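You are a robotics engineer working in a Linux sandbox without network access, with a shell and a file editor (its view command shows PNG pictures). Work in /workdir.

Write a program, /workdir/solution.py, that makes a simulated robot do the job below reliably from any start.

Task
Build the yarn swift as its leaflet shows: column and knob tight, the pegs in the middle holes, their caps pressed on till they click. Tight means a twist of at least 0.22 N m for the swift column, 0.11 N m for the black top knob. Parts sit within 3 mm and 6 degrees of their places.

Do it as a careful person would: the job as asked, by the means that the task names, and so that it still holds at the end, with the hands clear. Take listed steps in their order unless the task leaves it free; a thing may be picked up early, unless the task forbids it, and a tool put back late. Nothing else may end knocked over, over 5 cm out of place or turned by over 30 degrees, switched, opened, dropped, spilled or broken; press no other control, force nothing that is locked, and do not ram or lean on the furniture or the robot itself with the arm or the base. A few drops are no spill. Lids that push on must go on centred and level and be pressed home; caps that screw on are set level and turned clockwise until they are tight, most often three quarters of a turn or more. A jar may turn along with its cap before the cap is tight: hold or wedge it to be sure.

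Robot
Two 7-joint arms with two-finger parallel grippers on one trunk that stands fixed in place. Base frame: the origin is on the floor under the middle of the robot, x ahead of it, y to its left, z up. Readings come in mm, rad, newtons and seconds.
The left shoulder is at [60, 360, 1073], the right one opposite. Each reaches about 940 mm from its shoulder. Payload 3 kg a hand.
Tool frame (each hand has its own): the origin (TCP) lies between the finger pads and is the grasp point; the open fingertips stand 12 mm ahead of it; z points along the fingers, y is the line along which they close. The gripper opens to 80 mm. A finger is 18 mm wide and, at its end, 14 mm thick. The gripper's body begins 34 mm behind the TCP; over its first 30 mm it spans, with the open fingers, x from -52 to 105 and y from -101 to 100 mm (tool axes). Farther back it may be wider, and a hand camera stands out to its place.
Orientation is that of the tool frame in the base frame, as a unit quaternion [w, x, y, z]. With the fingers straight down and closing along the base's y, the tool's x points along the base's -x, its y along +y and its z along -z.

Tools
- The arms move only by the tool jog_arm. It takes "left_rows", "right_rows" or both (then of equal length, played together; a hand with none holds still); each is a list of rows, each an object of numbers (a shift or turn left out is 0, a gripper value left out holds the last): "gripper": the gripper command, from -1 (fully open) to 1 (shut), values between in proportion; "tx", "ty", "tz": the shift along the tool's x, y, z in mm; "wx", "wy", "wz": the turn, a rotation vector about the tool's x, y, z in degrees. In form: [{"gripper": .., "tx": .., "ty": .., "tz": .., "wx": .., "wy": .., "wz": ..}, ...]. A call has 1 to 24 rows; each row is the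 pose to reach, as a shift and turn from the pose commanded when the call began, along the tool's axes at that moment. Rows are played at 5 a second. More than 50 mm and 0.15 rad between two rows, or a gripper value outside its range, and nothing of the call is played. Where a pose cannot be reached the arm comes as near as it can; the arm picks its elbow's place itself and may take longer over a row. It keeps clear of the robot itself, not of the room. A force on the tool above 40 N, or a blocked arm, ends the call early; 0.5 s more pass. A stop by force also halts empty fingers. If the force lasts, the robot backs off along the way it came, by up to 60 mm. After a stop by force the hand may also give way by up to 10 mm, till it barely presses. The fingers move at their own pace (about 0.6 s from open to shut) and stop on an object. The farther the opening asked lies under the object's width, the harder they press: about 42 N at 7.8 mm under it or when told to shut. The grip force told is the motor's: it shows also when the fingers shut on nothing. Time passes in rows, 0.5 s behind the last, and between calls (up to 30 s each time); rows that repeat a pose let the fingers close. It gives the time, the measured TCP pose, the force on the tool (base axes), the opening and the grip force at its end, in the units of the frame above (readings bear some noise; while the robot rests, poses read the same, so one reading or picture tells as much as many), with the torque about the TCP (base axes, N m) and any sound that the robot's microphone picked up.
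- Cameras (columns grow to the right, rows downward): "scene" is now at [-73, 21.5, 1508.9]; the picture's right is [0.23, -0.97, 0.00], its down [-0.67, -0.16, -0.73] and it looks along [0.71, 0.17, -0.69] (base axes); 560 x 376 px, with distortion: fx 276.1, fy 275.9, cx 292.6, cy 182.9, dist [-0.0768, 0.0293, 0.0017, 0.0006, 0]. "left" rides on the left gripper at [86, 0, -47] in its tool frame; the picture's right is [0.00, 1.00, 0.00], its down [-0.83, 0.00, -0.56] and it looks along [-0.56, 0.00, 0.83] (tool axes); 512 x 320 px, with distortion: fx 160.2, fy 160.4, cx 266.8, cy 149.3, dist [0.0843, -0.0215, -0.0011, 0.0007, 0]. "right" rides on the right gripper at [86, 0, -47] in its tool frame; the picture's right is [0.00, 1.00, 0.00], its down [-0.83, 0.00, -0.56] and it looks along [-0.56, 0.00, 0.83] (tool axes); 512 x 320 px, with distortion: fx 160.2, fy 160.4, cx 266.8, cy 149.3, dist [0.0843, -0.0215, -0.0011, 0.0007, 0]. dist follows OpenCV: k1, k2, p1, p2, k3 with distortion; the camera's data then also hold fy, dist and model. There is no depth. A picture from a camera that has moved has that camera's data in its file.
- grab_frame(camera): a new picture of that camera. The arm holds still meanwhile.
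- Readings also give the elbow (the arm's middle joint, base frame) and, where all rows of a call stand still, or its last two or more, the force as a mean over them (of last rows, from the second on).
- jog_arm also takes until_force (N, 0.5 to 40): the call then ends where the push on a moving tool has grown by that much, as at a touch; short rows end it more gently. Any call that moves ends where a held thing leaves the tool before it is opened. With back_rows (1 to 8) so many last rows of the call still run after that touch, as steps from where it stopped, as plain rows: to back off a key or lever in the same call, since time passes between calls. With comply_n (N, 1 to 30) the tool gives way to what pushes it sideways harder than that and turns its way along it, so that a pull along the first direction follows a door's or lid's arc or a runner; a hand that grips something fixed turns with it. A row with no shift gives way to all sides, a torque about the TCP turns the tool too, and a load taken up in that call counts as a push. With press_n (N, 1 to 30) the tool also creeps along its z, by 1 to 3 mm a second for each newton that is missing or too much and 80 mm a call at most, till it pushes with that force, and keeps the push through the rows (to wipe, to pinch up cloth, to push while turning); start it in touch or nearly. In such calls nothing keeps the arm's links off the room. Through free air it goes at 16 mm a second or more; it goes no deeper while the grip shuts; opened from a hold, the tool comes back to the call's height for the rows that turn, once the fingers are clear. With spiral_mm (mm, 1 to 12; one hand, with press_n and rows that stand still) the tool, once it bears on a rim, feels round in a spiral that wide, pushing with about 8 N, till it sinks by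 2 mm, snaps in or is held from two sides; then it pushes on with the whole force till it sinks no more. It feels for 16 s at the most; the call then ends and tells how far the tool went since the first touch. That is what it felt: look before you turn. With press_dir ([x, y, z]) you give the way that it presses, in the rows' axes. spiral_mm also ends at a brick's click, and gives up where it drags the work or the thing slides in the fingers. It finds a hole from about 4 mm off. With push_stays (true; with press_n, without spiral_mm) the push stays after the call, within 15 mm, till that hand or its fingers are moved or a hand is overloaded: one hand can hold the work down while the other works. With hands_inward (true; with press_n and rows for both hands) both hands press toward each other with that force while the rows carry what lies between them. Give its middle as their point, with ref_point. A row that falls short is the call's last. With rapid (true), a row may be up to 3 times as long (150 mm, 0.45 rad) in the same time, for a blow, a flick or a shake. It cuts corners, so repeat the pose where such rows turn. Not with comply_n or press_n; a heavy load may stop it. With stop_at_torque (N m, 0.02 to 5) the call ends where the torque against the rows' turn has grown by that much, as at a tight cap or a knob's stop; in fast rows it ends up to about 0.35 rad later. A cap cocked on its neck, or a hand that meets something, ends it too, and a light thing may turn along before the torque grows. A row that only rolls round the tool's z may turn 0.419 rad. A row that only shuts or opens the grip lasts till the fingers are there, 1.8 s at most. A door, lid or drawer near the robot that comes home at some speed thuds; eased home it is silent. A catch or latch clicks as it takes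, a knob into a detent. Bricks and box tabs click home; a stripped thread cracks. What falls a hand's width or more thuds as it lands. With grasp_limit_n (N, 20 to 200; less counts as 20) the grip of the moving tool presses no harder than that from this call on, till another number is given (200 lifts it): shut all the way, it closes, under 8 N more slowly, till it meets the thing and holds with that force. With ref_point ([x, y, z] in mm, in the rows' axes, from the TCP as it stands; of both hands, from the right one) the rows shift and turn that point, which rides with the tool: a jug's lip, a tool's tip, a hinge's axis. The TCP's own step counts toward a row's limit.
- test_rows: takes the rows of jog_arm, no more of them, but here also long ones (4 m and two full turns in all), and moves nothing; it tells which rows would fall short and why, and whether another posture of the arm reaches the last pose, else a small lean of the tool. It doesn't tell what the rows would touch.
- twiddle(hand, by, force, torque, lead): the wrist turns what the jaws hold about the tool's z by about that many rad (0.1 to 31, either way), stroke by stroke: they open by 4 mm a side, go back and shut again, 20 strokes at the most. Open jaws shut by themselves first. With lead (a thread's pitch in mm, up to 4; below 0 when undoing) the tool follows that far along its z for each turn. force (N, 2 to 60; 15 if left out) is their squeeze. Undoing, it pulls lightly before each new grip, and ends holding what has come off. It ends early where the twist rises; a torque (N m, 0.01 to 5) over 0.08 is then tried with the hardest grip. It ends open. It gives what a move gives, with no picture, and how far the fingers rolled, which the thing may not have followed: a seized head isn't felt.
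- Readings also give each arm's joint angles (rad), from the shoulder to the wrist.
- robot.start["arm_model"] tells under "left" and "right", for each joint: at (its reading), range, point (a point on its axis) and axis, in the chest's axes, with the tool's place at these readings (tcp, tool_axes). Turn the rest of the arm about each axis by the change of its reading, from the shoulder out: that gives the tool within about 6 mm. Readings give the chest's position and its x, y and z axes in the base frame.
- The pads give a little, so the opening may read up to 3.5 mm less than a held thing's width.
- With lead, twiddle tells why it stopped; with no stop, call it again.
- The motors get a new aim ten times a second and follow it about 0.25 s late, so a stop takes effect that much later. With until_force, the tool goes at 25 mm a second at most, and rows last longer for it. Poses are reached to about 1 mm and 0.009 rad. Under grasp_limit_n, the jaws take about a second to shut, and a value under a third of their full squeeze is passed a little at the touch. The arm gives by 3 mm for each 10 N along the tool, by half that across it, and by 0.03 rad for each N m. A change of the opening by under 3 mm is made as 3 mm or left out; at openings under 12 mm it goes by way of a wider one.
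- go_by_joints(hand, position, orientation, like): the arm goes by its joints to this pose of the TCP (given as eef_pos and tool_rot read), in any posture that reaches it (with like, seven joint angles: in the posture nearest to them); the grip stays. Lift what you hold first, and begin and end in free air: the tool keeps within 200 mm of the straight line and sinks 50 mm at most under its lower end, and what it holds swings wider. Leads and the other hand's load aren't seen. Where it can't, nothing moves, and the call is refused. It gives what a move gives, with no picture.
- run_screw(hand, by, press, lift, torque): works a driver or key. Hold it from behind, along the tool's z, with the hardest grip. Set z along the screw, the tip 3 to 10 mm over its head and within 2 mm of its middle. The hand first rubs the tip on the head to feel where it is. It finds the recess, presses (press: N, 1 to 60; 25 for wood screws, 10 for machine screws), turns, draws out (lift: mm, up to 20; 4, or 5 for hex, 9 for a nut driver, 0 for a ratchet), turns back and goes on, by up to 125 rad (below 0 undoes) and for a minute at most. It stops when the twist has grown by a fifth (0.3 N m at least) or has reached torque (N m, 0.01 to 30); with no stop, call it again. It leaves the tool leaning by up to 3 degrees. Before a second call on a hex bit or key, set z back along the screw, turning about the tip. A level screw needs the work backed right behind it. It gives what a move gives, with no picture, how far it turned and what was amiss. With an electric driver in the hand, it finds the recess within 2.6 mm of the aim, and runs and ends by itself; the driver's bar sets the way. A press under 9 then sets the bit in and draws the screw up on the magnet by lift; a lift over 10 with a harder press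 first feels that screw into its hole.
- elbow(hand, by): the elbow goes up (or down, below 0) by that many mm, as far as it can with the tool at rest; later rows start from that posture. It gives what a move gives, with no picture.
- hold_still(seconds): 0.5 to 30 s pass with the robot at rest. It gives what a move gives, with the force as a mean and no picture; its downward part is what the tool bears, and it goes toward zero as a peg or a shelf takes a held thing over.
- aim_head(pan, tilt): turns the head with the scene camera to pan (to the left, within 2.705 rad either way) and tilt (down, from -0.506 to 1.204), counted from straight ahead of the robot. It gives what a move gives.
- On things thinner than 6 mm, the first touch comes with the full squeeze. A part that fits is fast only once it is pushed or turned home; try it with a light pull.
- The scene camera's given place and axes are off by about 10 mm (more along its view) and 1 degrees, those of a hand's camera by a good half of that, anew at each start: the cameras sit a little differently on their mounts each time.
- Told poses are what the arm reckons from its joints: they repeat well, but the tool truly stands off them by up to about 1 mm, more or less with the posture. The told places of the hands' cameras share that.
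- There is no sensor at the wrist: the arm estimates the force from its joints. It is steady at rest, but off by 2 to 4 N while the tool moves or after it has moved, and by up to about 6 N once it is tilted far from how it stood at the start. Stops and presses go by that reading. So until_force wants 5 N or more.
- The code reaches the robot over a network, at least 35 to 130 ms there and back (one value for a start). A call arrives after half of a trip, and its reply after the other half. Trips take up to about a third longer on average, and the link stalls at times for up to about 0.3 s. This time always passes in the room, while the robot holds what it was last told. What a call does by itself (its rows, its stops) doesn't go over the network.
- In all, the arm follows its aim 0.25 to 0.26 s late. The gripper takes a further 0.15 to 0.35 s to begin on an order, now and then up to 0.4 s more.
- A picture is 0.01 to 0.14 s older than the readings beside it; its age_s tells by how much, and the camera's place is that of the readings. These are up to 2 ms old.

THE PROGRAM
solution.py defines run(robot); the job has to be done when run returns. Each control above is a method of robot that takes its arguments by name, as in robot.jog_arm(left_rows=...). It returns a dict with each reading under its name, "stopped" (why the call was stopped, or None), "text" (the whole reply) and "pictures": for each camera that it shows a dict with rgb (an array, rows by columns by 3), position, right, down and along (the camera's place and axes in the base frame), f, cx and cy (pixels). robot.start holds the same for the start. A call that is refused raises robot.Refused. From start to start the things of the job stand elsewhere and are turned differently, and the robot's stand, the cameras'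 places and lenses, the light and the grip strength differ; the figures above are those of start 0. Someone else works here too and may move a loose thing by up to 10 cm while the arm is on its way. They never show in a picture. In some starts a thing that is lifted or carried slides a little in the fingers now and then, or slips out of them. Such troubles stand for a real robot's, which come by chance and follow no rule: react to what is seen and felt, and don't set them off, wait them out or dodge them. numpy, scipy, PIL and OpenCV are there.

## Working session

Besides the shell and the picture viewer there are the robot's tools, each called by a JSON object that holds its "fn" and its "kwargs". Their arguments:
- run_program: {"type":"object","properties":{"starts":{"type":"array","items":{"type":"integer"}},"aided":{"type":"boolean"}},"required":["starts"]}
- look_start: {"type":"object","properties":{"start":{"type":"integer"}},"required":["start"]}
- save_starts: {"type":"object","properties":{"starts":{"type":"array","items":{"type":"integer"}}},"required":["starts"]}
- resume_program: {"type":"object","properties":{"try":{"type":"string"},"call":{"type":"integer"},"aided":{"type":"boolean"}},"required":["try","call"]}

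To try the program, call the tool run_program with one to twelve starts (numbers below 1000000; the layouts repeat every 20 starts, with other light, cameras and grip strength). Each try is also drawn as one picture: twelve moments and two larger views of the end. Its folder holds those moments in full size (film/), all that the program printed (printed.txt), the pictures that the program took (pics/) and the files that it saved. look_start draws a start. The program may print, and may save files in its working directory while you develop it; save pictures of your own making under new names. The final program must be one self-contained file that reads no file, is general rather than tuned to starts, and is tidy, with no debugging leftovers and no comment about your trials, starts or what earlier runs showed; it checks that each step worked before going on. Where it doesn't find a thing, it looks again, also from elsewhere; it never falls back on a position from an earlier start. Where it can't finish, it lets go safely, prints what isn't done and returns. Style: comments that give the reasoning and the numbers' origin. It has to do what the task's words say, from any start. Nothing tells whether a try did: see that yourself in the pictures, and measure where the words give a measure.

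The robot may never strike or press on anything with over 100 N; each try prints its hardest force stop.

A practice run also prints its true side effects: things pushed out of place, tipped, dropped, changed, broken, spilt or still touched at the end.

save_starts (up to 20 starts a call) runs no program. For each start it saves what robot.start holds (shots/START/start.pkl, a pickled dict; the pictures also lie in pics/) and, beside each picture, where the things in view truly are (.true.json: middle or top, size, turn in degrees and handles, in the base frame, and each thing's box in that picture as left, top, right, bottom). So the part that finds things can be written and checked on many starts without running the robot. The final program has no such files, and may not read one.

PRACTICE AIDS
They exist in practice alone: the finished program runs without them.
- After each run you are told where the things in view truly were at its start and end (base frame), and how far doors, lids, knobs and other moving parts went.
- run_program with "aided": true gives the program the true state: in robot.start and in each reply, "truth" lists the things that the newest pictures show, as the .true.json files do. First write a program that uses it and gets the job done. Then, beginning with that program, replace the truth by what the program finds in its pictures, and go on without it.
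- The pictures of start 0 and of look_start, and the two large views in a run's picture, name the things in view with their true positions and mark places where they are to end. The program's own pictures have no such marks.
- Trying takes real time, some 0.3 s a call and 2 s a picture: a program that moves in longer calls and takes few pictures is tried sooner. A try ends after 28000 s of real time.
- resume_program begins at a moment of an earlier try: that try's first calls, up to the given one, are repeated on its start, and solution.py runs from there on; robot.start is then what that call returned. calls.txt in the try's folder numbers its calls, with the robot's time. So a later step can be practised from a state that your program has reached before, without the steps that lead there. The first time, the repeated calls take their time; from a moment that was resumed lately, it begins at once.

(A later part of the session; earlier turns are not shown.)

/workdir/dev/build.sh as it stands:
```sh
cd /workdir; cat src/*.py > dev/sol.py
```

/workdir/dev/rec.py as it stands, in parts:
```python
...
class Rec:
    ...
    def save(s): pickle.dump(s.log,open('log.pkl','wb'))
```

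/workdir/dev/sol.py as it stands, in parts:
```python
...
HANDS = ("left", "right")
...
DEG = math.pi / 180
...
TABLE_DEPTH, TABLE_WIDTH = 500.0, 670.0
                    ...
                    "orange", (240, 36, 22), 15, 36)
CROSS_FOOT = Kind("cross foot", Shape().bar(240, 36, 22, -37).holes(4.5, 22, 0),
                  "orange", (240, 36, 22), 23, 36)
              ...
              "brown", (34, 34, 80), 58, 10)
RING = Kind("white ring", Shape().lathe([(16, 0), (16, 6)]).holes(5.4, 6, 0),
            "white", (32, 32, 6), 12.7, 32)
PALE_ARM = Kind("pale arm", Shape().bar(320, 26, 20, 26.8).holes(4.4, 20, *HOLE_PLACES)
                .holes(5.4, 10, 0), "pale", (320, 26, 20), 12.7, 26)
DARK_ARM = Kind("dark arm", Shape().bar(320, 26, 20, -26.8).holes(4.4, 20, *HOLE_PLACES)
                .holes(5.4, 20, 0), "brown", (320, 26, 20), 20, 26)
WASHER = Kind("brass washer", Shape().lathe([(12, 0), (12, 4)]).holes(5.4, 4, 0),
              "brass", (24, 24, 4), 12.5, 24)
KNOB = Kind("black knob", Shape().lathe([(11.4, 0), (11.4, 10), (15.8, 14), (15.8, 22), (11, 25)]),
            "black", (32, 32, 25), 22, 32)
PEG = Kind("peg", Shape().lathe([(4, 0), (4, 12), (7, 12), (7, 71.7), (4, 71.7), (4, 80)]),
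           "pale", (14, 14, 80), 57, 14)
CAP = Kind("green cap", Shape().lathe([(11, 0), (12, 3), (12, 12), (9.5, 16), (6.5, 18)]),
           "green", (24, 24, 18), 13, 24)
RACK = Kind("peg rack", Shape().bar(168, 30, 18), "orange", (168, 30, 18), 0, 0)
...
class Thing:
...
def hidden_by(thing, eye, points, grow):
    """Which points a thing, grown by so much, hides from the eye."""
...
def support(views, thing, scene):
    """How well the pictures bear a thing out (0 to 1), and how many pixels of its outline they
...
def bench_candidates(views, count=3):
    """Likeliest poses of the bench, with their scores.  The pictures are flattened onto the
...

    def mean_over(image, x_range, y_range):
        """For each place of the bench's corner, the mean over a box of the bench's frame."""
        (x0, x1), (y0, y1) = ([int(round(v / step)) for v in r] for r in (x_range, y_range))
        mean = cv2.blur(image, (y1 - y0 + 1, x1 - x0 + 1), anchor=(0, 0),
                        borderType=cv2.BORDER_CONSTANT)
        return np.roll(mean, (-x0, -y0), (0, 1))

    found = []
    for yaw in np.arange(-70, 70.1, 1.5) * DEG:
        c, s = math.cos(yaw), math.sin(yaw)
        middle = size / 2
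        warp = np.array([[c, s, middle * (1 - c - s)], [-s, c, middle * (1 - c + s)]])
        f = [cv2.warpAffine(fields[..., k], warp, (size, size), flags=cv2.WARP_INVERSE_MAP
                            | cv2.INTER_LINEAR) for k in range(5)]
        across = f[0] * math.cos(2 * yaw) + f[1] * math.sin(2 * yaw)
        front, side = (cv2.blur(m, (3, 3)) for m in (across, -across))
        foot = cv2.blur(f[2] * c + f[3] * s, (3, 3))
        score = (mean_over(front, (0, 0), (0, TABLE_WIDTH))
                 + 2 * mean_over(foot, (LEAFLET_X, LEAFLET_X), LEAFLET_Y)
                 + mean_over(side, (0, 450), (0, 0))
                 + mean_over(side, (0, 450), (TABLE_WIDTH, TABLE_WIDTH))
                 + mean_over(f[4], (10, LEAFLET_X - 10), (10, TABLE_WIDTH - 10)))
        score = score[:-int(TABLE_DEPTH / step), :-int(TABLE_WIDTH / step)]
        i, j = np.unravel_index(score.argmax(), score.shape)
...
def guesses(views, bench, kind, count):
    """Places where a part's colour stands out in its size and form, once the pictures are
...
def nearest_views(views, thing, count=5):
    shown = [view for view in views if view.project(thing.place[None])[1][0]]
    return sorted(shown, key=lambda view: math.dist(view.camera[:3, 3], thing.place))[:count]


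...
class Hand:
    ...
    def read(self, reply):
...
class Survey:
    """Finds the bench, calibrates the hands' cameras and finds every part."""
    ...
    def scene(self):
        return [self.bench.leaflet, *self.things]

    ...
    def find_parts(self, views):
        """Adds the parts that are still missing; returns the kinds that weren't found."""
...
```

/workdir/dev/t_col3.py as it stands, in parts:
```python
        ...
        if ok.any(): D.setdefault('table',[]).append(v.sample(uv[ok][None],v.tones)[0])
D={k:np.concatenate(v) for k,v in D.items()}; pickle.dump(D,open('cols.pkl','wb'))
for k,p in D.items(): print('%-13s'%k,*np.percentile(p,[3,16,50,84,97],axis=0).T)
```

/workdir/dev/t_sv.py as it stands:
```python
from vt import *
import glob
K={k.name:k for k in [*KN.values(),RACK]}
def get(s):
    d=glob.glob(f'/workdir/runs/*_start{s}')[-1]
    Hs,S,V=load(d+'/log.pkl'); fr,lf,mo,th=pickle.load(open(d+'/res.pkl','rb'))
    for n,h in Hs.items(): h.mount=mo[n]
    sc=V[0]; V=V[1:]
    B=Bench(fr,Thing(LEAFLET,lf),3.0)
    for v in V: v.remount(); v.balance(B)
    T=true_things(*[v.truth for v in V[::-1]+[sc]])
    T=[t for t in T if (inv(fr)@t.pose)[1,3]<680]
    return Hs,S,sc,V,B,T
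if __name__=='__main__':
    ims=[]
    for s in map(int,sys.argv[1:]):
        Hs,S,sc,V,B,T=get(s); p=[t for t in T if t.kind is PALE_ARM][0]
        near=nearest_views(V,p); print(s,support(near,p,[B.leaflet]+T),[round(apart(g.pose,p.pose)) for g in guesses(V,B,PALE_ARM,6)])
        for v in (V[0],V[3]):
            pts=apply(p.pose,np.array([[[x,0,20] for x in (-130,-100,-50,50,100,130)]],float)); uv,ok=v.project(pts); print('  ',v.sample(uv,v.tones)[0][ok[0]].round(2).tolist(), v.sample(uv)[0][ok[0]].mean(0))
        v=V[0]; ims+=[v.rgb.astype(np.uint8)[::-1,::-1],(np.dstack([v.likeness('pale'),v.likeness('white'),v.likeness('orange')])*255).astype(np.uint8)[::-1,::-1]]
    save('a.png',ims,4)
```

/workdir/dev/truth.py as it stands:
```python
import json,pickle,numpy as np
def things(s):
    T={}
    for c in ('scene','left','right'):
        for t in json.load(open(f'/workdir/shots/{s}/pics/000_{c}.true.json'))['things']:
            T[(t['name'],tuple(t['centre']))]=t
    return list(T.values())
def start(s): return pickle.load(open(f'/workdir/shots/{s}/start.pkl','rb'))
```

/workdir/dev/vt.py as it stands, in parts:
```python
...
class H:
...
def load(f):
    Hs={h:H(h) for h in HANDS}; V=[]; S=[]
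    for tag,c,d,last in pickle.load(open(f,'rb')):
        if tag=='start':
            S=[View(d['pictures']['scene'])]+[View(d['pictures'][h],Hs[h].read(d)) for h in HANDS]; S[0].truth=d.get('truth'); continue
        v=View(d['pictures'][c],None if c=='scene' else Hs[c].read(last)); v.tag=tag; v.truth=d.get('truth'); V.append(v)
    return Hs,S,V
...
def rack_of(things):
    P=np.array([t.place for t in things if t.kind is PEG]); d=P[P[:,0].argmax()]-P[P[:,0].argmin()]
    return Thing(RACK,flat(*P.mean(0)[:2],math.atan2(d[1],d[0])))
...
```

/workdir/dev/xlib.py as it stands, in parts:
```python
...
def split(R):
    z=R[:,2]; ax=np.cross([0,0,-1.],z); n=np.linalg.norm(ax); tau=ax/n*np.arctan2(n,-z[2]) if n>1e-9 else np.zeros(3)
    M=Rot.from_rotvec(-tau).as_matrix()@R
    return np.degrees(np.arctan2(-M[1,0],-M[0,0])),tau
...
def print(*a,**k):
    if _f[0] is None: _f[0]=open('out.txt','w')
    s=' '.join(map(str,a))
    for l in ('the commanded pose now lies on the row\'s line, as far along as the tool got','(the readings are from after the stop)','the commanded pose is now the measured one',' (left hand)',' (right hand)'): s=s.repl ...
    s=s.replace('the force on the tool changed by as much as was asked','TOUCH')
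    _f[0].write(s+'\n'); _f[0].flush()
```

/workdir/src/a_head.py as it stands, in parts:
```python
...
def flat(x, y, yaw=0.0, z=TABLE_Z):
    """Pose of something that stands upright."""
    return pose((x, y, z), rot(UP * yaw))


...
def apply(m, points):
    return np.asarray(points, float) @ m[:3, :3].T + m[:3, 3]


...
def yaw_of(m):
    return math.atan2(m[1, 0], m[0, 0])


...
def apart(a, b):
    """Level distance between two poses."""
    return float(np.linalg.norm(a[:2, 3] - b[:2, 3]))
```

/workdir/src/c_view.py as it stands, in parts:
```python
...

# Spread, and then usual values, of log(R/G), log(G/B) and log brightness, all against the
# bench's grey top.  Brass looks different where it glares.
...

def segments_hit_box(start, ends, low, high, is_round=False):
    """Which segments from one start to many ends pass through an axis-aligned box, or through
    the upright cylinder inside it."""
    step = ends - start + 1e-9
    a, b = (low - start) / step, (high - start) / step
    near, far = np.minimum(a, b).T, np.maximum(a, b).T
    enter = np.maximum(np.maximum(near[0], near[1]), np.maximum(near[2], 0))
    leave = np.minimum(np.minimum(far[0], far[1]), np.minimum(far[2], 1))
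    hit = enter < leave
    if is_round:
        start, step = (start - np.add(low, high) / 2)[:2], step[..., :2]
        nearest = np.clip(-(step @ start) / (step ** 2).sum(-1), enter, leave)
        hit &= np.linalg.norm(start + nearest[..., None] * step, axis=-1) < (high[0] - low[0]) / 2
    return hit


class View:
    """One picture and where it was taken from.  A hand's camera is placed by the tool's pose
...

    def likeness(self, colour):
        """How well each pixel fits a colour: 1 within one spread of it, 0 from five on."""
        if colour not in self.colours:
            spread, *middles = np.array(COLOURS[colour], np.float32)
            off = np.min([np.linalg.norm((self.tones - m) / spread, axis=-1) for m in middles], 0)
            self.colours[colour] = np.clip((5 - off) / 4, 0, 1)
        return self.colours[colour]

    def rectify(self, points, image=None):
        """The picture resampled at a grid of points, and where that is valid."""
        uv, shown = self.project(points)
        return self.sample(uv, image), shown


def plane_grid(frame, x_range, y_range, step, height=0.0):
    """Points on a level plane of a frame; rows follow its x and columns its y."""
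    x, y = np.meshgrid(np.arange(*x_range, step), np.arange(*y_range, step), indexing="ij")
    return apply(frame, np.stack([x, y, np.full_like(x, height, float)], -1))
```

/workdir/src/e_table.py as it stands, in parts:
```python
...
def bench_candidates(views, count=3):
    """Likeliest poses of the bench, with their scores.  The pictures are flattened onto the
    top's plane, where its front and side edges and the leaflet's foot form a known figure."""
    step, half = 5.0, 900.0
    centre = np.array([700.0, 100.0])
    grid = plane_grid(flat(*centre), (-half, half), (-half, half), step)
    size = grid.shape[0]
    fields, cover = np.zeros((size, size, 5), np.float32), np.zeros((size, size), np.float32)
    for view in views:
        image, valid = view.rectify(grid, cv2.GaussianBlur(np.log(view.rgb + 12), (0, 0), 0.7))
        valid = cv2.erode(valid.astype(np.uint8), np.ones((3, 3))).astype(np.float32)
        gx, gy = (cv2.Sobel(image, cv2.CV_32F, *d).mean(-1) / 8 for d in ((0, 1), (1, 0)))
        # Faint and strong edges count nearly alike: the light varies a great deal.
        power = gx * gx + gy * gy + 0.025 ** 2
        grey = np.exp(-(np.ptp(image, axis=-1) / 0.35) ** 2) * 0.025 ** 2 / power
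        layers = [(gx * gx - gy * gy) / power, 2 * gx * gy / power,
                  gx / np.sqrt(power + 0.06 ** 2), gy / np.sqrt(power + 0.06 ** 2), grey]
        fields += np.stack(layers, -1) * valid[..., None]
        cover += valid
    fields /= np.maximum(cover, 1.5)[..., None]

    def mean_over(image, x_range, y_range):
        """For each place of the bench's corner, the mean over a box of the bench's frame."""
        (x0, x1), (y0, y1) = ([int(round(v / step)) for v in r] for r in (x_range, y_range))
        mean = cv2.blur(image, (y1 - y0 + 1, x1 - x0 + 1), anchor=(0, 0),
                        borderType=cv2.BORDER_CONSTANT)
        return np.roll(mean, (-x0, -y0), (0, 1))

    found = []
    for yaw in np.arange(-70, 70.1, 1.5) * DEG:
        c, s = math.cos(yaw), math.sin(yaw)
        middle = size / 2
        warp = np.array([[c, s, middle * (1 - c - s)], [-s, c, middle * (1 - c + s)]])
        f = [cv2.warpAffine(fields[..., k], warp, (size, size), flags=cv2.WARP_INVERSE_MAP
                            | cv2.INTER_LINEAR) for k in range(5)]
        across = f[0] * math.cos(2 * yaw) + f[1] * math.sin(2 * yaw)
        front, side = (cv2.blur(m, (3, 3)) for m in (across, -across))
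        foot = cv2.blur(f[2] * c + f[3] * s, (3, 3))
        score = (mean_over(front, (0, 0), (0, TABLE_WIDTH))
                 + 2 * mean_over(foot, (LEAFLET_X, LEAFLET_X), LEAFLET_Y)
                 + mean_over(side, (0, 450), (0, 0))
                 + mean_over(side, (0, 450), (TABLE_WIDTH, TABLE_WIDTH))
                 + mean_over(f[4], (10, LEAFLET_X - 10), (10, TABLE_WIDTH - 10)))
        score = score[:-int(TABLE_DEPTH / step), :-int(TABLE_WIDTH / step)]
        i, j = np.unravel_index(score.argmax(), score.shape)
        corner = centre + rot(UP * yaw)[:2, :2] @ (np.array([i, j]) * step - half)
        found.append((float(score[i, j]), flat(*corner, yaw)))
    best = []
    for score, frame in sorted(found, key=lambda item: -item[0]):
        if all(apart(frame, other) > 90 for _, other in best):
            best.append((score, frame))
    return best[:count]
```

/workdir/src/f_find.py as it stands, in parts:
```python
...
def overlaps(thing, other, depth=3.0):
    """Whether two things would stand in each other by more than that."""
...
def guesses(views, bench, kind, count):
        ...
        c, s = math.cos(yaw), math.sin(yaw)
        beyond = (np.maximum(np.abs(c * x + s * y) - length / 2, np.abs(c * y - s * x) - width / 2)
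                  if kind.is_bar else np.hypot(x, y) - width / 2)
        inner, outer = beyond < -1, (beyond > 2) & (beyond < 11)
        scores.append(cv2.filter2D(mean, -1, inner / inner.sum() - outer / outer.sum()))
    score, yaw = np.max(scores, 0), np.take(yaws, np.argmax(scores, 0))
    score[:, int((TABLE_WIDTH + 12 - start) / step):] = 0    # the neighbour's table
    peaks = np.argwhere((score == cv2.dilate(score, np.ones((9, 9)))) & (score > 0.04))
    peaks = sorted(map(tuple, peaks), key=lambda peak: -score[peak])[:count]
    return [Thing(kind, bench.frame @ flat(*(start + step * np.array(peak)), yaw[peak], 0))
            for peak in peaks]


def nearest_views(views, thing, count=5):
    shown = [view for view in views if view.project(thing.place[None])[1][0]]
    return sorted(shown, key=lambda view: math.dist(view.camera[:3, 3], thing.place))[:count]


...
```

View /workdir/view/a.png

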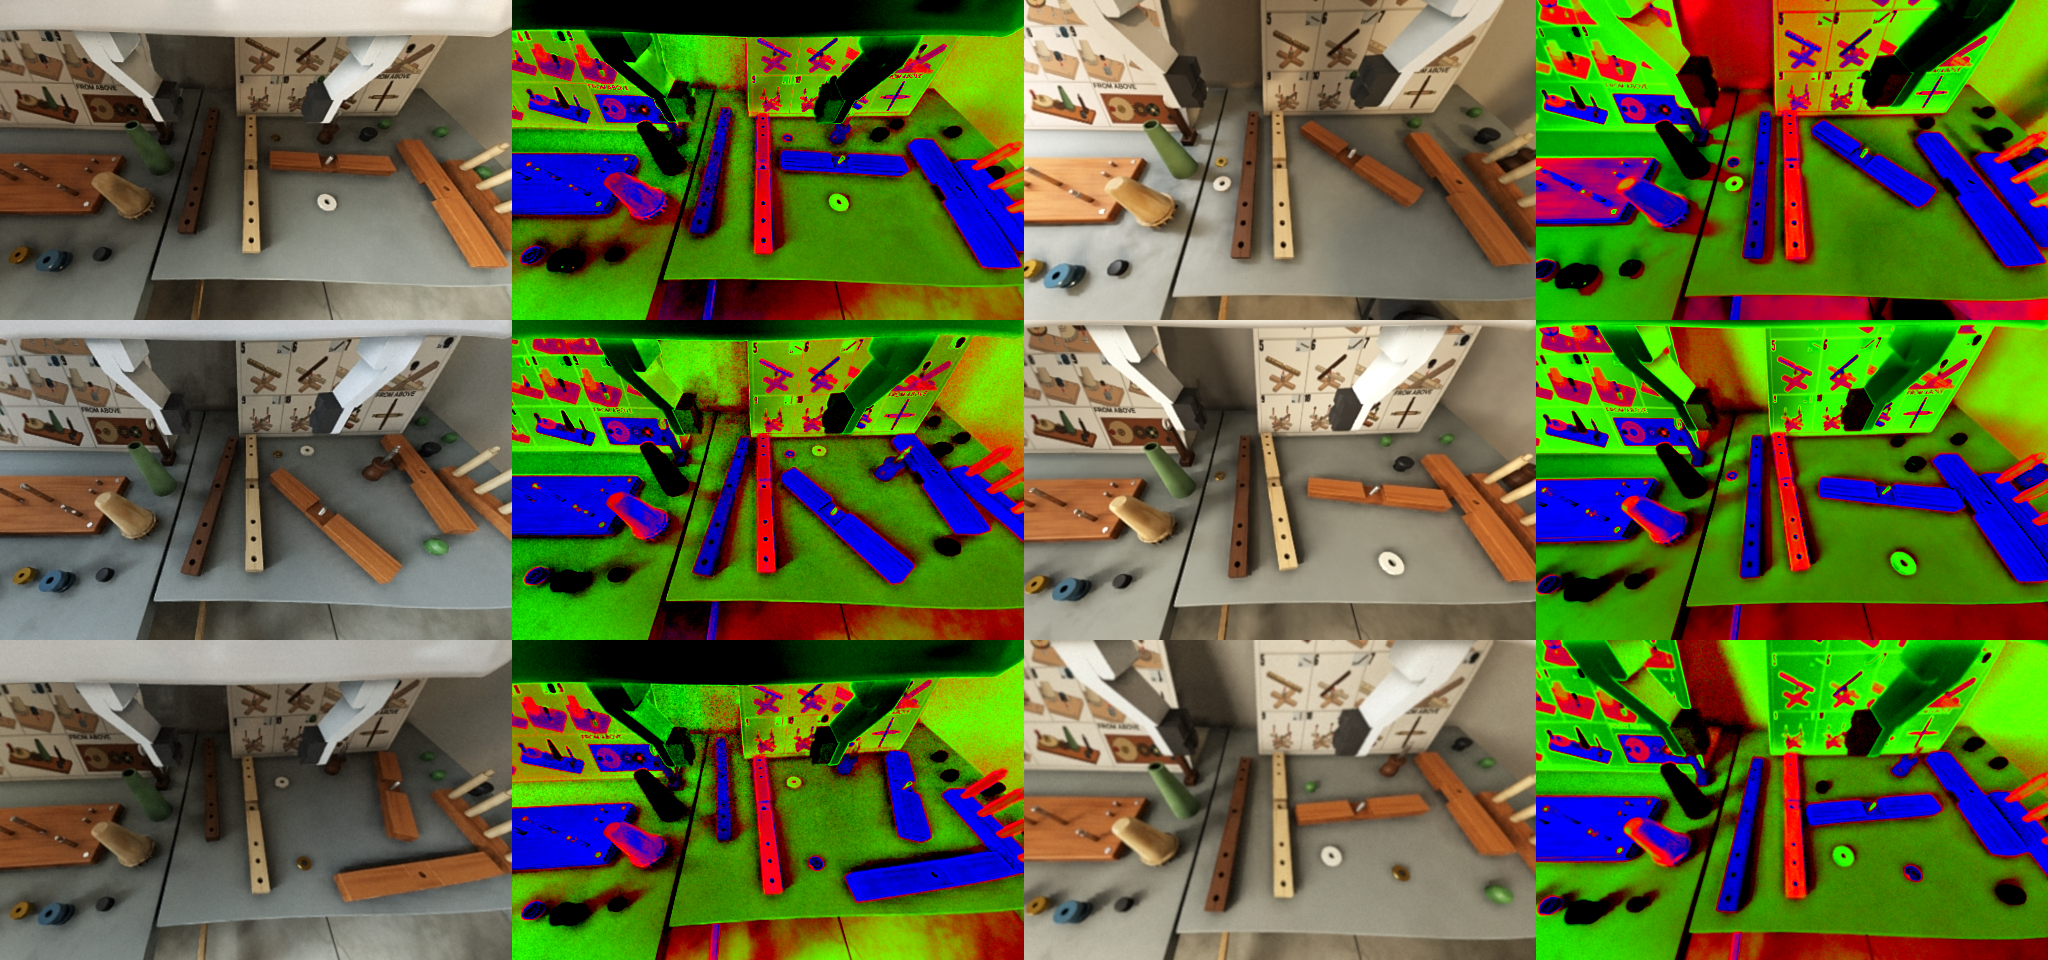

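```bash
cd /workdir/dev && cat > t_col4.py <<'E'
from t_sv import *
D=pickle.load(open('cols.pkl','rb'))
C={'table':(128,128,128),'cross foot':(255,128,0),'dark arm':(140,40,40),'column':(200,60,120),'pale arm':(255,255,120),'peg':(0,255,255),'white ring':(255,255,255),'brass washer':(80,120,255),'black knob':(200,0,255),'green cap':(0,200,0)}
A=np.zeros((560,760,3),np.uint8); Bm=A.copy()
for k,c in C.items():
    p=D[k][np.random.choice(len(D[k]),1500)]
    for q in p:
        cv2.circle(A,(int(150+q[1]*500),int(160-q[2]*160)),1,c,-1); cv2.circle(Bm,(int(150+q[1]*500),int(330-q[0]*500)),1,c,-1)
for im in (A,Bm):
    for x in np.arange(0,1.2,.2): cv2.putText(im,'%.1f'%x,(int(140+x*500),550),0,.4,(255,255,255))
for y in np.arange(-2,1,.5): cv2.putText(A,'%.1f'%y,(2,int(165-y*160)),0,.4,(255,255,255))
for y in np.arange(-.4,.7,.2): cv2.putText(Bm,'%.1f'%y,(2,int(335-y*500)),0,.4,(255,255,255))
save('a.png',[A,Bm],2)
E
python3 t_col4.py
```

```text
(no output)
```

View /workdir/view/a.png

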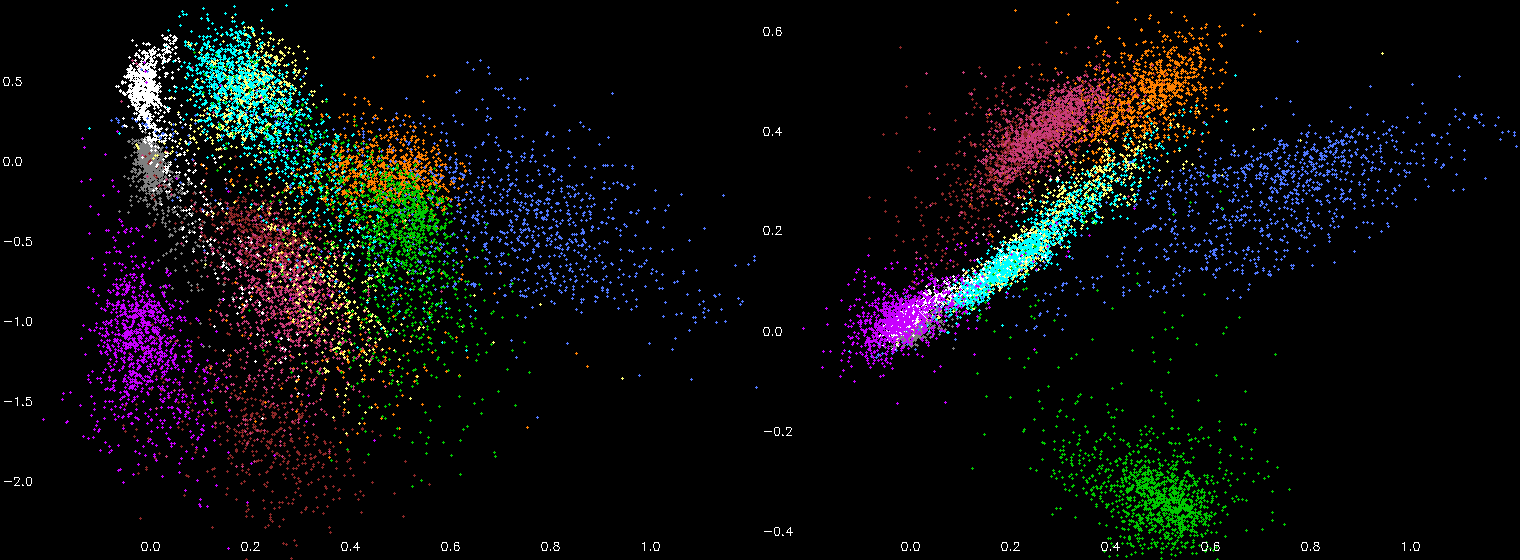

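```bash
cd /workdir && python3 - <<'E'
s=open('src/c_view.py').read()
a=s.index('# Spread, and then'); b=s.index('def segments_hit_box')
s=s[:a]+'''# Colours against the bench's grey top, as measured on the parts under many lights: the hue (the
# direction of log(G/B), log(R/G) in degrees) with how far a pixel strays from it, and then
# ranges of saturation and log brightness, which differ between lit and shaded faces.
COLOURS = {"white": (35, 0.03, ((-0.04, 0.06), (0.32, 1.0))),
           "black": (35, 0.04, ((-0.1, 0.08), (-3.0, -0.9))),
           "pale": (34, 0.025, ((0.17, 0.45), (0.15, 1.0)), ((0.36, 0.6), (-1.3, 0.2))),
           "orange": (45, 0.04, ((0.55, 0.85), (-1.3, 0.2))),
           "brown": (57, 0.035, ((0.33, 0.62), (-2.2, -0.3))),
           "brass": (20, 0.06, ((0.6, 1.2), (-1.0, 0.4)), ((0.45, 0.8), (0.0, 0.6))),
           "green": (-34, 0.07, ((0.42, 0.8), (-1.5, 0.3)))}


'''+s[b:]
a=s.index('    def likeness'); b=s.index('    def rectify')
s=s[:a]+'''    def likeness(self, colour):
        """How well each pixel fits a colour, from 0 to 1."""
        if colour not in self.colours:
            hue, stray, *faces = COLOURS[colour]
            red, green, light = cv2.split(self.tones)
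            c, s = math.cos(hue * DEG), math.sin(hue * DEG)
            saturation, aside = c * green + s * red, c * red - s * green
            off = np.min([np.hypot((saturation - saturation.clip(*strong)) / 0.04,
                                   (light - light.clip(*bright)) / 0.08)
                          for strong, bright in faces], 0)
            self.colours[colour] = np.clip((4 - np.hypot(off, aside / stray)) / 3, 0, 1)
        return self.colours[colour]

'''+s[b:]
open('src/c_view.py','w').write(s)
E
sh dev/build.sh; cd dev; cat > t_all.py <<'E'
from t_sv import *
for s in map(int,sys.argv[1:]):
    Hs,S,sc,V,B,T=get(s); t0=time.time(); W=Survey.__new__(Survey); W.bench=B; W.things=[]
    g=[round(min(apart(x.pose,t.pose) for x in guesses(V,B,t.kind,t.kind.is_bar and 2 or 8))) for t in T if t.kind is not PEG]
    miss=W.find_parts(V); sc_=W.scene()
    print(s,g,[k.name for k in miss],*['%s %.1f/%.2f'%(t.kind.name[:3],min([apart(t.pose,u.pose) for u in T if u.kind is t.kind]),support(nearest_views(V,t),t,sc_)[0]) for t in W.things if t.kind not in(RACK,PEG)],'peg %.1f'%max([min(apart(t.pose,u.pose) for u in T) for t in W.things if t.kind is PEG] or [-1]),'%.0fs'%(time.time()-t0),flush=True)
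E
export OMP_NUM_THREADS=1 OPENBLAS_NUM_THREADS=1; (python3 t_all.py 120 121 122 123 124 126 127 128 129 > /tmp/a.txt &  python3 t_all.py 130 131 132 133 134 135 136 137 138 139 > /tmp/b.txt; wait); cat /tmp/a.txt /tmp/b.txt
```

```text
120 [0, 1, 2, 2, 2, 3, 2, 4, 3, 3, 3, 3] [] cro 0.8/0.68 pal 1.0/0.66 stu 1.2/0.48 dar 1.9/0.44 whi 1.5/0.61 gre 0.2/0.57 gre 0.5/0.55 bra 1.3/0.53 bla 0.5/0.50 gre 0.5/0.48 gre 0.3/0.46 col 1.4/0.37 peg 1.2 18s
121 [1, 2, 1, 2, 4, 7, 2, 2, 1, 2, 3, 2] [] cro 0.3/0.63 pal 0.6/0.61 dar 1.2/0.59 stu 0.5/0.51 whi 0.4/0.65 bra 0.3/0.61 bla 0.5/0.60 gre 0.6/0.53 gre 0.5/0.49 col 0.6/0.49 gre 0.2/0.44 gre 0.8/0.51 peg 0.6 17s
122 [3, 1, 1, 1, 8, 4, 2, 3, 3, 2, 4, 2] [] dar 0.4/0.57 stu 0.2/0.56 cro 0.2/0.50 pal 0.4/0.52 bla 0.8/0.65 gre 0.6/0.62 whi 0.5/0.62 gre 1.0/0.58 col 0.4/0.48 gre 0.3/0.48 bra 0.8/0.44 gre 1.4/0.38 peg 0.7 17s
123 [1, 2, 1, 1, 4, 4, 3, 3, 2, 1, 1, 3] [] cro 0.1/0.69 stu 0.5/0.62 pal 0.9/0.61 dar 0.2/0.60 whi 0.2/0.62 gre 0.8/0.56 gre 0.2/0.54 bla 0.6/0.52 gre 0.2/0.52 bra 0.9/0.51 col 0.9/0.48 gre 0.2/0.45 peg 0.3 18s
124 [1, 2, 3, 1, 7, 7, 1, 3, 4, 3, 3, 2] [] pal 0.7/0.67 dar 0.7/0.66 cro 1.6/0.61 stu 1.2/0.57 gre 0.9/0.65 gre 0.2/0.65 gre 1.0/0.61 whi 0.8/0.60 gre 0.8/0.53 bla 0.3/0.47 bra 1.2/0.46 col 0.6/0.44 peg 0.9 17s
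126 [0, 4, 3, 3, 5, 4, 2, 4, 2, 1, 0, 2] [] cro 0.9/0.66 pal 0.2/0.65 stu 0.4/0.54 dar 0.3/0.38 whi 1.1/0.68 gre 0.9/0.61 gre 1.5/0.58 bra 1.6/0.54 bla 1.1/0.52 col 0.8/0.44 gre 0.9/0.42 gre 1.0/0.39 peg 0.8 18s
127 [2, 3, 1, 1, 1, 6, 1, 7, 3, 6, 2, 2] [] dar 0.8/0.64 pal 0.6/0.63 cro 1.0/0.60 stu 0.5/0.48 whi 0.2/0.72 gre 0.5/0.51 gre 0.8/0.47 bla 1.1/0.46 gre 0.9/0.45 bra 0.4/0.45 col 0.6/0.44 gre 1.2/0.33 peg 1.2 19s
128 [1, 1, 2, 2, 2, 4, 2, 1, 2, 1, 2, 4] [] pal 0.3/0.69 dar 0.8/0.69 stu 0.2/0.55 cro 0.2/0.52 whi 0.7/0.63 gre 1.3/0.62 gre 0.9/0.59 bra 0.6/0.58 bla 0.9/0.54 gre 0.4/0.54 col 1.0/0.52 gre 0.9/0.51 peg 0.8 17s
129 [0, 1, 2, 2, 1, 4, 2, 5, 2, 3, 4, 5] [] pal 0.2/0.70 cro 1.0/0.64 stu 0.4/0.53 dar 0.6/0.49 whi 0.7/0.65 bra 0.3/0.64 gre 0.5/0.52 gre 1.2/0.49 gre 1.1/0.49 col 0.8/0.45 bla 0.4/0.44 gre 0.5/0.42 peg 0.9 17s
130 [1, 2, 1, 0, 2, 2, 2, 5, 3, 1, 1, 2] [] cro 0.5/0.66 pal 0.3/0.61 dar 0.4/0.54 stu 0.1/0.48 whi 0.5/0.64 bla 0.9/0.59 gre 0.5/0.53 gre 0.9/0.46 bra 1.0/0.48 gre 1.0/0.47 gre 0.3/0.55 col 0.6/0.40 peg 0.4 17s
131 [1, 2, 2, 2, 2, 4, 4, 2, 1, 4, 2, 2] [] dar 0.6/0.56 cro 0.9/0.58 pal 0.7/0.56 stu 0.6/0.38 whi 0.4/0.66 bla 1.0/0.64 gre 1.0/0.58 gre 0.9/0.58 gre 0.8/0.57 bra 1.7/0.54 col 0.9/0.44 gre 1.5/0.40 peg 1.0 17s
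132 [3, 1, 2, 2, 3, 5, 2, 4, 1, 3, 3, 4] [] pal 0.8/0.69 cro 0.3/0.71 stu 0.9/0.56 dar 0.9/0.55 gre 0.6/0.59 whi 0.5/0.58 gre 1.4/0.56 bla 0.7/0.56 gre 0.7/0.51 bra 0.5/0.49 col 0.2/0.47 gre 0.7/0.45 peg 0.7 17s
133 [2, 2, 2, 1, 3, 5, 1, 3, 0, 4, 2, 4] [] dar 0.8/0.65 pal 0.4/0.65 cro 0.5/0.56 stu 0.4/0.54 whi 0.7/0.76 bra 0.6/0.67 bla 0.5/0.64 gre 0.0/0.61 gre 0.1/0.59 gre 0.2/0.58 gre 0.4/0.54 col 0.5/0.51 peg 0.6 17s
134 [1, 1, 3, 1, 2, 4, 1, 4, 2, 3, 2, 2] [] pal 0.8/0.61 stu 0.3/0.53 dar 1.0/0.42 cro 0.6/0.38 whi 0.8/0.67 bra 0.5/0.59 gre 0.9/0.55 gre 0.8/0.53 gre 0.4/0.48 col 0.6/0.46 gre 1.0/0.45 bla 0.8/0.44 peg 0.4 17s
135 [1, 1, 3, 1, 6, 3, 1, 5, 2, 2, 3, 3] [] pal 0.1/0.69 cro 0.3/0.71 dar 0.1/0.59 stu 0.4/0.49 whi 0.8/0.70 bra 0.3/0.66 gre 0.6/0.58 col 0.3/0.57 gre 0.2/0.54 bla 0.6/0.48 gre 0.5/0.52 gre 0.1/0.50 peg 0.3 17s
136 [245, 79, 1, 1, 9, 4, 2, 6, 1, 3, 3, 2] ['cross foot'] dar 1.2/0.63 stu 1.1/0.55 pal 0.9/0.55 gre 1.0/0.60 whi 1.5/0.56 bra 0.8/0.55 gre 1.0/0.55 col 1.0/0.53 gre 0.4/0.47 bla 0.7/0.46 gre 0.7/0.39 peg 0.8 18s
137 [1, 4, 2, 2, 3, 3, 2, 6, 2, 2, 2, 3] [] cro 0.2/0.69 pal 0.3/0.55 stu 0.6/0.51 dar 1.4/0.51 whi 0.5/0.62 bla 0.3/0.57 gre 0.3/0.59 bra 0.5/0.53 gre 0.3/0.52 col 1.0/0.51 gre 0.8/0.50 gre 0.3/0.45 peg 0.7 18s
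138 [2, 3, 1, 2, 1, 6, 1, 2, 4, 4, 4, 3] [] pal 0.9/0.76 dar 1.1/0.64 stu 1.2/0.54 cro 1.2/0.53 bra 0.9/0.65 whi 0.6/0.59 bla 1.1/0.52 gre 0.8/0.48 gre 0.6/0.48 gre 1.5/0.45 gre 0.8/0.43 col 0.2/0.42 peg 0.8 17s
139 [3, 165, 3, 2, 3, 5, 5, 6, 3, 4, 0, 1] [] dar 0.4/0.68 pal 0.8/0.63 cro 0.5/0.62 stu 0.4/0.60 bla 0.3/0.67 whi 0.1/0.63 gre 0.1/0.61 gre 0.1/0.59 bra 0.7/0.52 col 0.8/0.52 gre 0.8/0.52 gre 0.5/0.46 peg 0.6 16s
```

```bash
cd /workdir/dev && cat > /tmp/t.py <<'E'
from t_sv import *
ims=[]
for s in (136,139):
    Hs,S,sc,V,B,T=get(s); f=lambda t:'(%d,%d,%d)'%(*(inv(B.frame)@t.pose)[:2,3],yaw_of(inv(B.frame)@t.pose)/DEG)
    print([f(t) for t in T if t.kind.colour=='orange'],f(rack_of(T)),[f(g) for g in guesses(V,B,CROSS_FOOT,8)])
    grid=plane_grid(B.frame,(-30,510),(-30,700),1.5,18); tot=cov=0;rgb=0
    for v in V:
        im,ok=v.rectify(grid,v.likeness('orange')); ok[ok]=~hidden_by(B.leaflet,v.camera[:3,3],grid[ok],2.); w=ok/dot(*[grid-v.camera[:3,3]]*2)[...,0]; tot=tot+w*im; cov=cov+w; rgb=rgb+w[...,None]*v.rectify(grid)[0]
    ims+=[np.dstack([tot/(cov+1e-6)*255]*3).astype(np.uint8)[::-1,::-1],(rgb/(cov[...,None]+1e-9)).astype(np.uint8)[::-1,::-1]]
save('a.png',ims,2)
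E
PYTHONPATH=. python3 /tmp/t.py
```

```text
Traceback (most recent call last):
  File "/tmp/t.py", line 1, in <module>
    from t_sv import *
  File "/workdir/dev/t_sv.py", line 1, in <module>
    from vt import *
  File "/workdir/dev/vt.py", line 4, in <module>
    from sol import *
  File "/workdir/dev/sol.py", line 9, in <module>
    import cv2
ModuleNotFoundError: No module named 'cv2'
```

View /workdir/view/a.png

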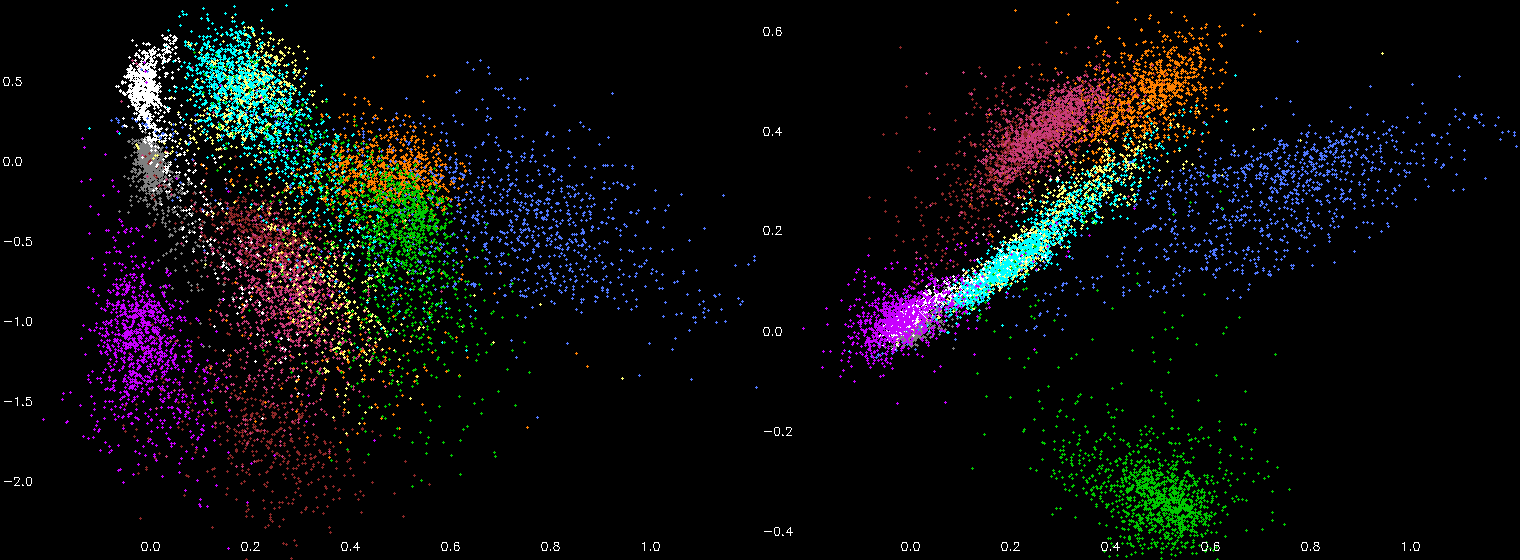

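```bash
cd /workdir/dev && cp /tmp/t.py t.py && python3 t.py
```

```text
['(267,340,109)', '(219,178,-3)'] (143,111,1) ['(173,114,176)', '(107,114,0)', '(128,114,3)', '(269,342,110)', '(293,264,110)', '(245,591,0)', '(221,180,176)', '(242,408,104)']
['(166,366,-80)', '(185,205,-1)'] (175,114,4) ['(165,368,99)', '(162,389,99)', '(186,203,0)', '(177,302,99)', '(207,120,2)', '(156,116,2)', '(261,617,171)', '(312,608,171)']
```

```bash
cd /workdir && python3 - <<'E'
s=open('src/f_find.py').read()
a=s.index("    peaks = sorted(map(tuple, peaks)"); b=s.index('def nearest_views')
s=s[:a]+'''    found = []
    for peak in sorted(map(tuple, peaks), key=lambda peak: -score[peak]):
        guess = Thing(kind, bench.frame @ flat(*(start + step * np.array(peak)), yaw[peak], 0))
        if len(found) < count and not any(overlaps(guess, other, 6.0) for other in found):
            found.append(guess)
    return found


'''+s[b:]
open('src/f_find.py','w').write(s)
E
sh dev/build.sh; cd dev; cat > t_b2.py <<'E'
from t_sv import *
import truth
O={0:(565,-125,0),1:(515,-175,0),2:(565.6,-185,2.2),3:(515,-175,0),4:(205,-98,-45),5:(515,-325,0),6:(465,-125,0),7:(465,-125,0),8:(346.5,-28,-45),11:(346.5,-28,-45),9:(515,-275,0),10:(515,-225,0),12:(515,-325,0),13:(515,-275,0),15:(515,-275,0),16:(515,-275,0),14:(515,-175,0),17:(515,-175,0),18:(515,-225,0),19:(415,-125,0)}
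def data(s):
    if s>=100:
        Hs,S,V=load(glob.glob(f'/workdir/runs/*_start{s}')[-1]+'/log.pkl'); return [V[0]]+S[1:]
    d=truth.start(s); return [View(d['pictures']['scene'])]+[View(d['pictures'][h],H(h).read(d)) for h in HANDS]
if __name__=='__main__':
  for s in map(int,sys.argv[1:]):
    V=data(s); o=O[s%20]; B=flat(*o[:2],o[2]*DEG); c=bench_candidates(V,3)
    print(s,*['%s%.2f(%d,%.1f)'%('*'*(apart(f,B)<40),k,apart(f,B),(yaw_of(f)-yaw_of(B))/DEG) for k,f in c],flush=True)
E
export OMP_NUM_THREADS=1; (python3 t_b2.py $(seq 120 139) > /tmp/a.txt &  python3 t_b2.py $(seq 20 39) > /tmp/b.txt; wait); paste /tmp/a.txt /tmp/b.txt
```

```text
120 *3.10(2,0.5) 1.62(92,8.0) 1.31(256,12.5)	20 *2.60(16,0.5) 1.41(107,11.0) 1.39(243,15.5)
121 *2.69(15,-1.0) 1.54(207,8.0) 1.53(100,6.5)	21 *2.52(8,0.5) 1.69(168,5.0) 1.34(867,20.0)
122 *3.03(16,-1.7) 1.98(114,5.8) 1.79(135,-7.7)	22 *2.47(11,-0.2) 2.17(122,5.8) 1.58(447,-6.2)
123 *3.29(2,0.5) 1.62(103,-8.5) 1.34(375,17.0)	23 *2.79(3,0.5) 1.29(579,57.5) 1.28(831,23.0)
124 *2.76(9,0.5) 2.01(752,89.0) 1.81(715,-4.0)	24 2.25(747,-1.0) 1.92(41,3.5) 1.82(741,89.0)
125 2.26(382,-1.0) *2.20(23,0.5) 1.74(131,6.5)	25 *2.42(11,-1.0) 1.60(102,6.5) 1.51(151,-10.0)
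126 *2.88(9,-1.0) 1.36(132,-8.5) 1.25(286,15.5)	26 *2.49(23,0.5) 1.52(295,-17.5) 1.50(498,-7.0)
127 *3.24(7,0.5) 1.61(100,8.0) 1.52(481,-70.0)	27 *2.77(17,0.5) 1.25(151,-7.0) 1.24(835,-49.0)
128 *2.18(13,0.5) 1.58(141,12.5) 1.57(729,90.5)	28 *2.36(11,0.5) 1.91(684,89.0) 1.72(164,12.5)
129 *2.51(7,0.5) 1.39(196,9.5) 1.33(525,12.5)	29 *2.60(8,0.5) 1.53(623,-19.0) 1.39(112,8.0)
130 *2.47(8,0.5) 1.43(109,6.5) 1.27(401,11.0)	30 *2.97(10,-1.0) 1.65(137,6.5) 1.50(627,69.5)
131 *2.52(3,-1.0) 1.94(464,89.0) 1.72(555,5.0)	31 *2.24(7,0.5) 1.85(781,89.0) 1.67(441,83.0)
132 *3.41(7,-1.0) 1.70(114,-7.0) 1.43(219,8.0)	32 *2.75(8,0.5) 1.80(625,-5.5) 1.66(98,8.0)
133 *2.60(8,-1.0) 1.66(175,5.0) 1.29(153,-61.0)	33 *3.07(12,0.5) 1.55(204,8.0) 1.46(143,-61.0)
134 *2.60(27,-2.5) 1.48(264,11.0) 1.46(217,9.5)	34 *3.47(7,0.5) 2.02(160,-5.5) 1.59(256,9.5)
135 *2.25(3,-1.0) 1.82(114,8.0) 1.27(911,69.5)	35 *2.46(6,-1.0) 1.68(110,5.0) 1.36(170,11.0)
136 *2.78(8,0.5) 1.81(101,6.5) 1.56(189,21.5)	36 *2.66(8,0.5) 1.66(200,15.5) 1.61(128,-7.0)
137 *2.26(11,0.5) 2.23(384,-1.0) 1.41(119,9.5)	37 *2.84(5,-1.0) 1.48(96,-10.0) 1.44(101,8.0)
138 *3.34(3,0.5) 1.36(175,9.5) 1.20(678,20.0)	38 *1.92(4,-1.0) 1.77(382,0.5) 1.52(101,3.5)
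139 *2.66(18,-1.0) 1.50(399,9.5) 1.34(782,20.0)	39 *2.53(17,0.5) 1.40(827,8.0) 1.37(716,9.5)
```

```bash
cd /workdir && python3 - <<'E'
s=open('src/e_table.py').read()
s=s.replace("np.zeros((size, size, 5), np.float32)","np.zeros((size, size, 6), np.float32)")
s=s.replace('''        layers = [(gx''','''        red = image[..., 0] - image[..., 1]
        wood = np.clip((red - np.median(red[valid > 0]) - 0.15) / 0.1, 0, 1)
        layers = [(gx''')
s=s.replace("gy / np.sqrt(power + 0.06 ** 2), grey]","gy / np.sqrt(power + 0.06 ** 2), grey, wood]")
s=s.replace("for k in range(5)]","for k in range(6)]")
s=s.replace('''(10, TABLE_WIDTH - 10)))
''','''(10, TABLE_WIDTH - 10)))
        # The feet and the rack cover about a tenth of the top's right and middle.
        for y_range in ((60, 250), (250, 480)):
            score += 7 * np.minimum(mean_over(f[5], (60, 300), y_range), 0.07)
''')
s=s.replace("where its front and side edges and the leaflet's foot form a known figure.",'''where its front and side edges and the leaflet's foot form a known figure
    round a plain grey field with some reddish wood in it.''')
open('src/e_table.py','w').write(s)
E
sh dev/build.sh; cd dev; export OMP_NUM_THREADS=1; (python3 t_b2.py $(seq 120 139) $(seq 0 9) > /tmp/a.txt &  python3 t_b2.py $(seq 20 39) $(seq 10 19) > /tmp/b.txt; wait); paste /tmp/a.txt /tmp/b.txt | sed 's/ [0-9.]*([^)]*)\t/\t/; s/ [0-9.]*([^)]*)$//'
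```

```text
120 *4.08(2,0.5) 2.60(92,8.0)	20 *3.58(16,0.5) 2.39(107,11.0)
121 *3.67(15,-1.0) 2.51(100,6.5)	21 *3.50(8,0.5) 2.67(86,5.0)
122 *4.01(16,-1.7) 2.96(114,5.8)	22 *3.45(11,-0.2) 3.15(122,5.8)
123 *4.27(2,0.5) 2.60(103,-8.5)	23 *3.77(3,0.5) 2.27(579,57.5)
124 *3.74(9,0.5) 2.65(693,89.0)	24 *3.20(15,0.5) 2.70(432,86.0)
125 *3.20(17,-1.0) 2.72(131,6.5)	25 *3.40(11,-1.0) 2.58(102,6.5)
126 *3.86(9,-1.0) 2.34(132,-8.5)	26 *3.47(23,0.5) 2.33(260,-13.0)
127 *4.22(7,0.5) 2.59(100,8.0)	27 *3.75(17,0.5) 2.23(151,-7.0)
128 *3.16(13,0.5) 2.56(141,12.5)	28 *3.34(11,0.5) 2.75(740,89.0)
129 *3.49(7,0.5) 2.34(132,9.5)	29 *3.58(8,0.5) 2.37(112,8.0)
130 *3.45(8,0.5) 2.41(109,6.5)	30 *3.95(10,-1.0) 2.63(137,6.5)
131 *3.50(3,-1.0) 2.70(555,5.0)	31 *3.22(7,0.5) 2.83(781,89.0)
132 *4.39(7,-1.0) 2.68(114,-7.0)	32 *3.73(8,0.5) 2.78(625,-5.5)
133 *3.58(8,-1.0) 2.62(109,5.0)	33 *4.05(12,0.5) 2.52(125,8.0)
134 *3.58(27,-2.5) 2.36(133,9.5)	34 *4.45(7,0.5) 2.57(148,9.5)
135 *3.23(3,-1.0) 2.80(114,8.0)	35 *3.44(6,-1.0) 2.66(110,5.0)
136 *3.76(8,0.5) 2.79(101,6.5)	36 *3.64(8,0.5) 2.64(200,15.5)
137 *3.24(11,0.5) 2.39(119,9.5)	37 *3.82(5,-1.0) 2.46(96,-10.0)
138 *4.32(3,0.5) 2.31(175,9.5)	38 *2.90(4,-1.0) 2.50(101,3.5)
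139 *3.64(18,-1.0) 2.30(748,-43.0)	39 *3.51(17,0.5) 2.15(234,14.0)
0 *4.02(2,0.5) 2.71(103,8.0)	10 *3.65(4,0.5) 2.67(152,-5.5)
1 *3.75(4,0.5) 2.43(120,-5.5)	11 *3.34(13,0.5) 2.44(783,90.5)
2 3.20(42,-3.2) 2.44(67,5.8)	12 *3.60(14,-1.0) 2.47(194,6.5)
3 *3.64(12,0.5) 2.35(132,-11.5)	13 *3.70(8,0.5) 2.29(97,6.5)
4 *3.96(9,0.5) 2.86(705,90.5)	14 *3.48(12,0.5) 2.37(425,-22.0)
5 2.93(573,0.5) *2.91(9,2.0)	15 *3.27(6,0.5) 2.60(128,6.5)
6 *3.70(7,0.5) 2.21(235,-11.5)	16 *4.21(11,-1.0) 2.80(121,-7.0)
7 *3.82(5,-1.0) 2.74(140,-5.5)	17 *3.65(6,-1.0) 2.62(109,6.5)
8 *2.95(33,0.5) 2.76(669,92.0)	18 *3.67(8,0.5) 2.19(88,-13.0)
9 *3.82(2,0.5) 2.24(585,-56.5)	19 *4.19(8,-1.0) 2.56(157,6.5)
```

```bash
cd /workdir/dev && cat > t.py <<'E'
from t_b2 import *
for s in range(40):
    v=data(s)[0]; o=O[s%20]; B=flat(*o[:2],o[2]*DEG); p,d=v.camera[:3,3],v.camera[:3,2]; q=p+d*(745-p[2])/d[2]
    print(s,apply(inv(B),q)[:2].round(),end=' ')
E
python3 t.py
```

```text
0 [148. 332.] 1 [ 95. 402.] 2 [173. 379.] 3 [106. 380.] 4 [191. 219.] 5 [126. 389.] 6 [176. 258.] 7 [157. 309.] 8 [170. 214.] 9 [141. 398.] 10 [165. 258.] 11 [191. 201.] 12 [214. 311.] 13 [486. 657.] 14 [161. 345.] 15 [ 61. 392.] 16 [221. 317.] 17 [128. 398.] 18 [139. 331.] 19 [222. 299.] 20 [158. 354.] 21 [170. 358.] 22 [176. 378.] 23 [125. 378.] 24 [146. 294.] 25 [189. 276.] 26 [165. 317.] 27 [118. 337.] 28 [176. 188.] 29 [175. 255.] 30 [188. 284.] 31 [132. 209.] 32 [217. 306.] 33 [188. 294.] 34 [ 99. 366.] 35 [186. 331.] 36 [196. 298.] 37 [205. 312.] 38 [138. 308.] 39 [143. 369.] 
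```

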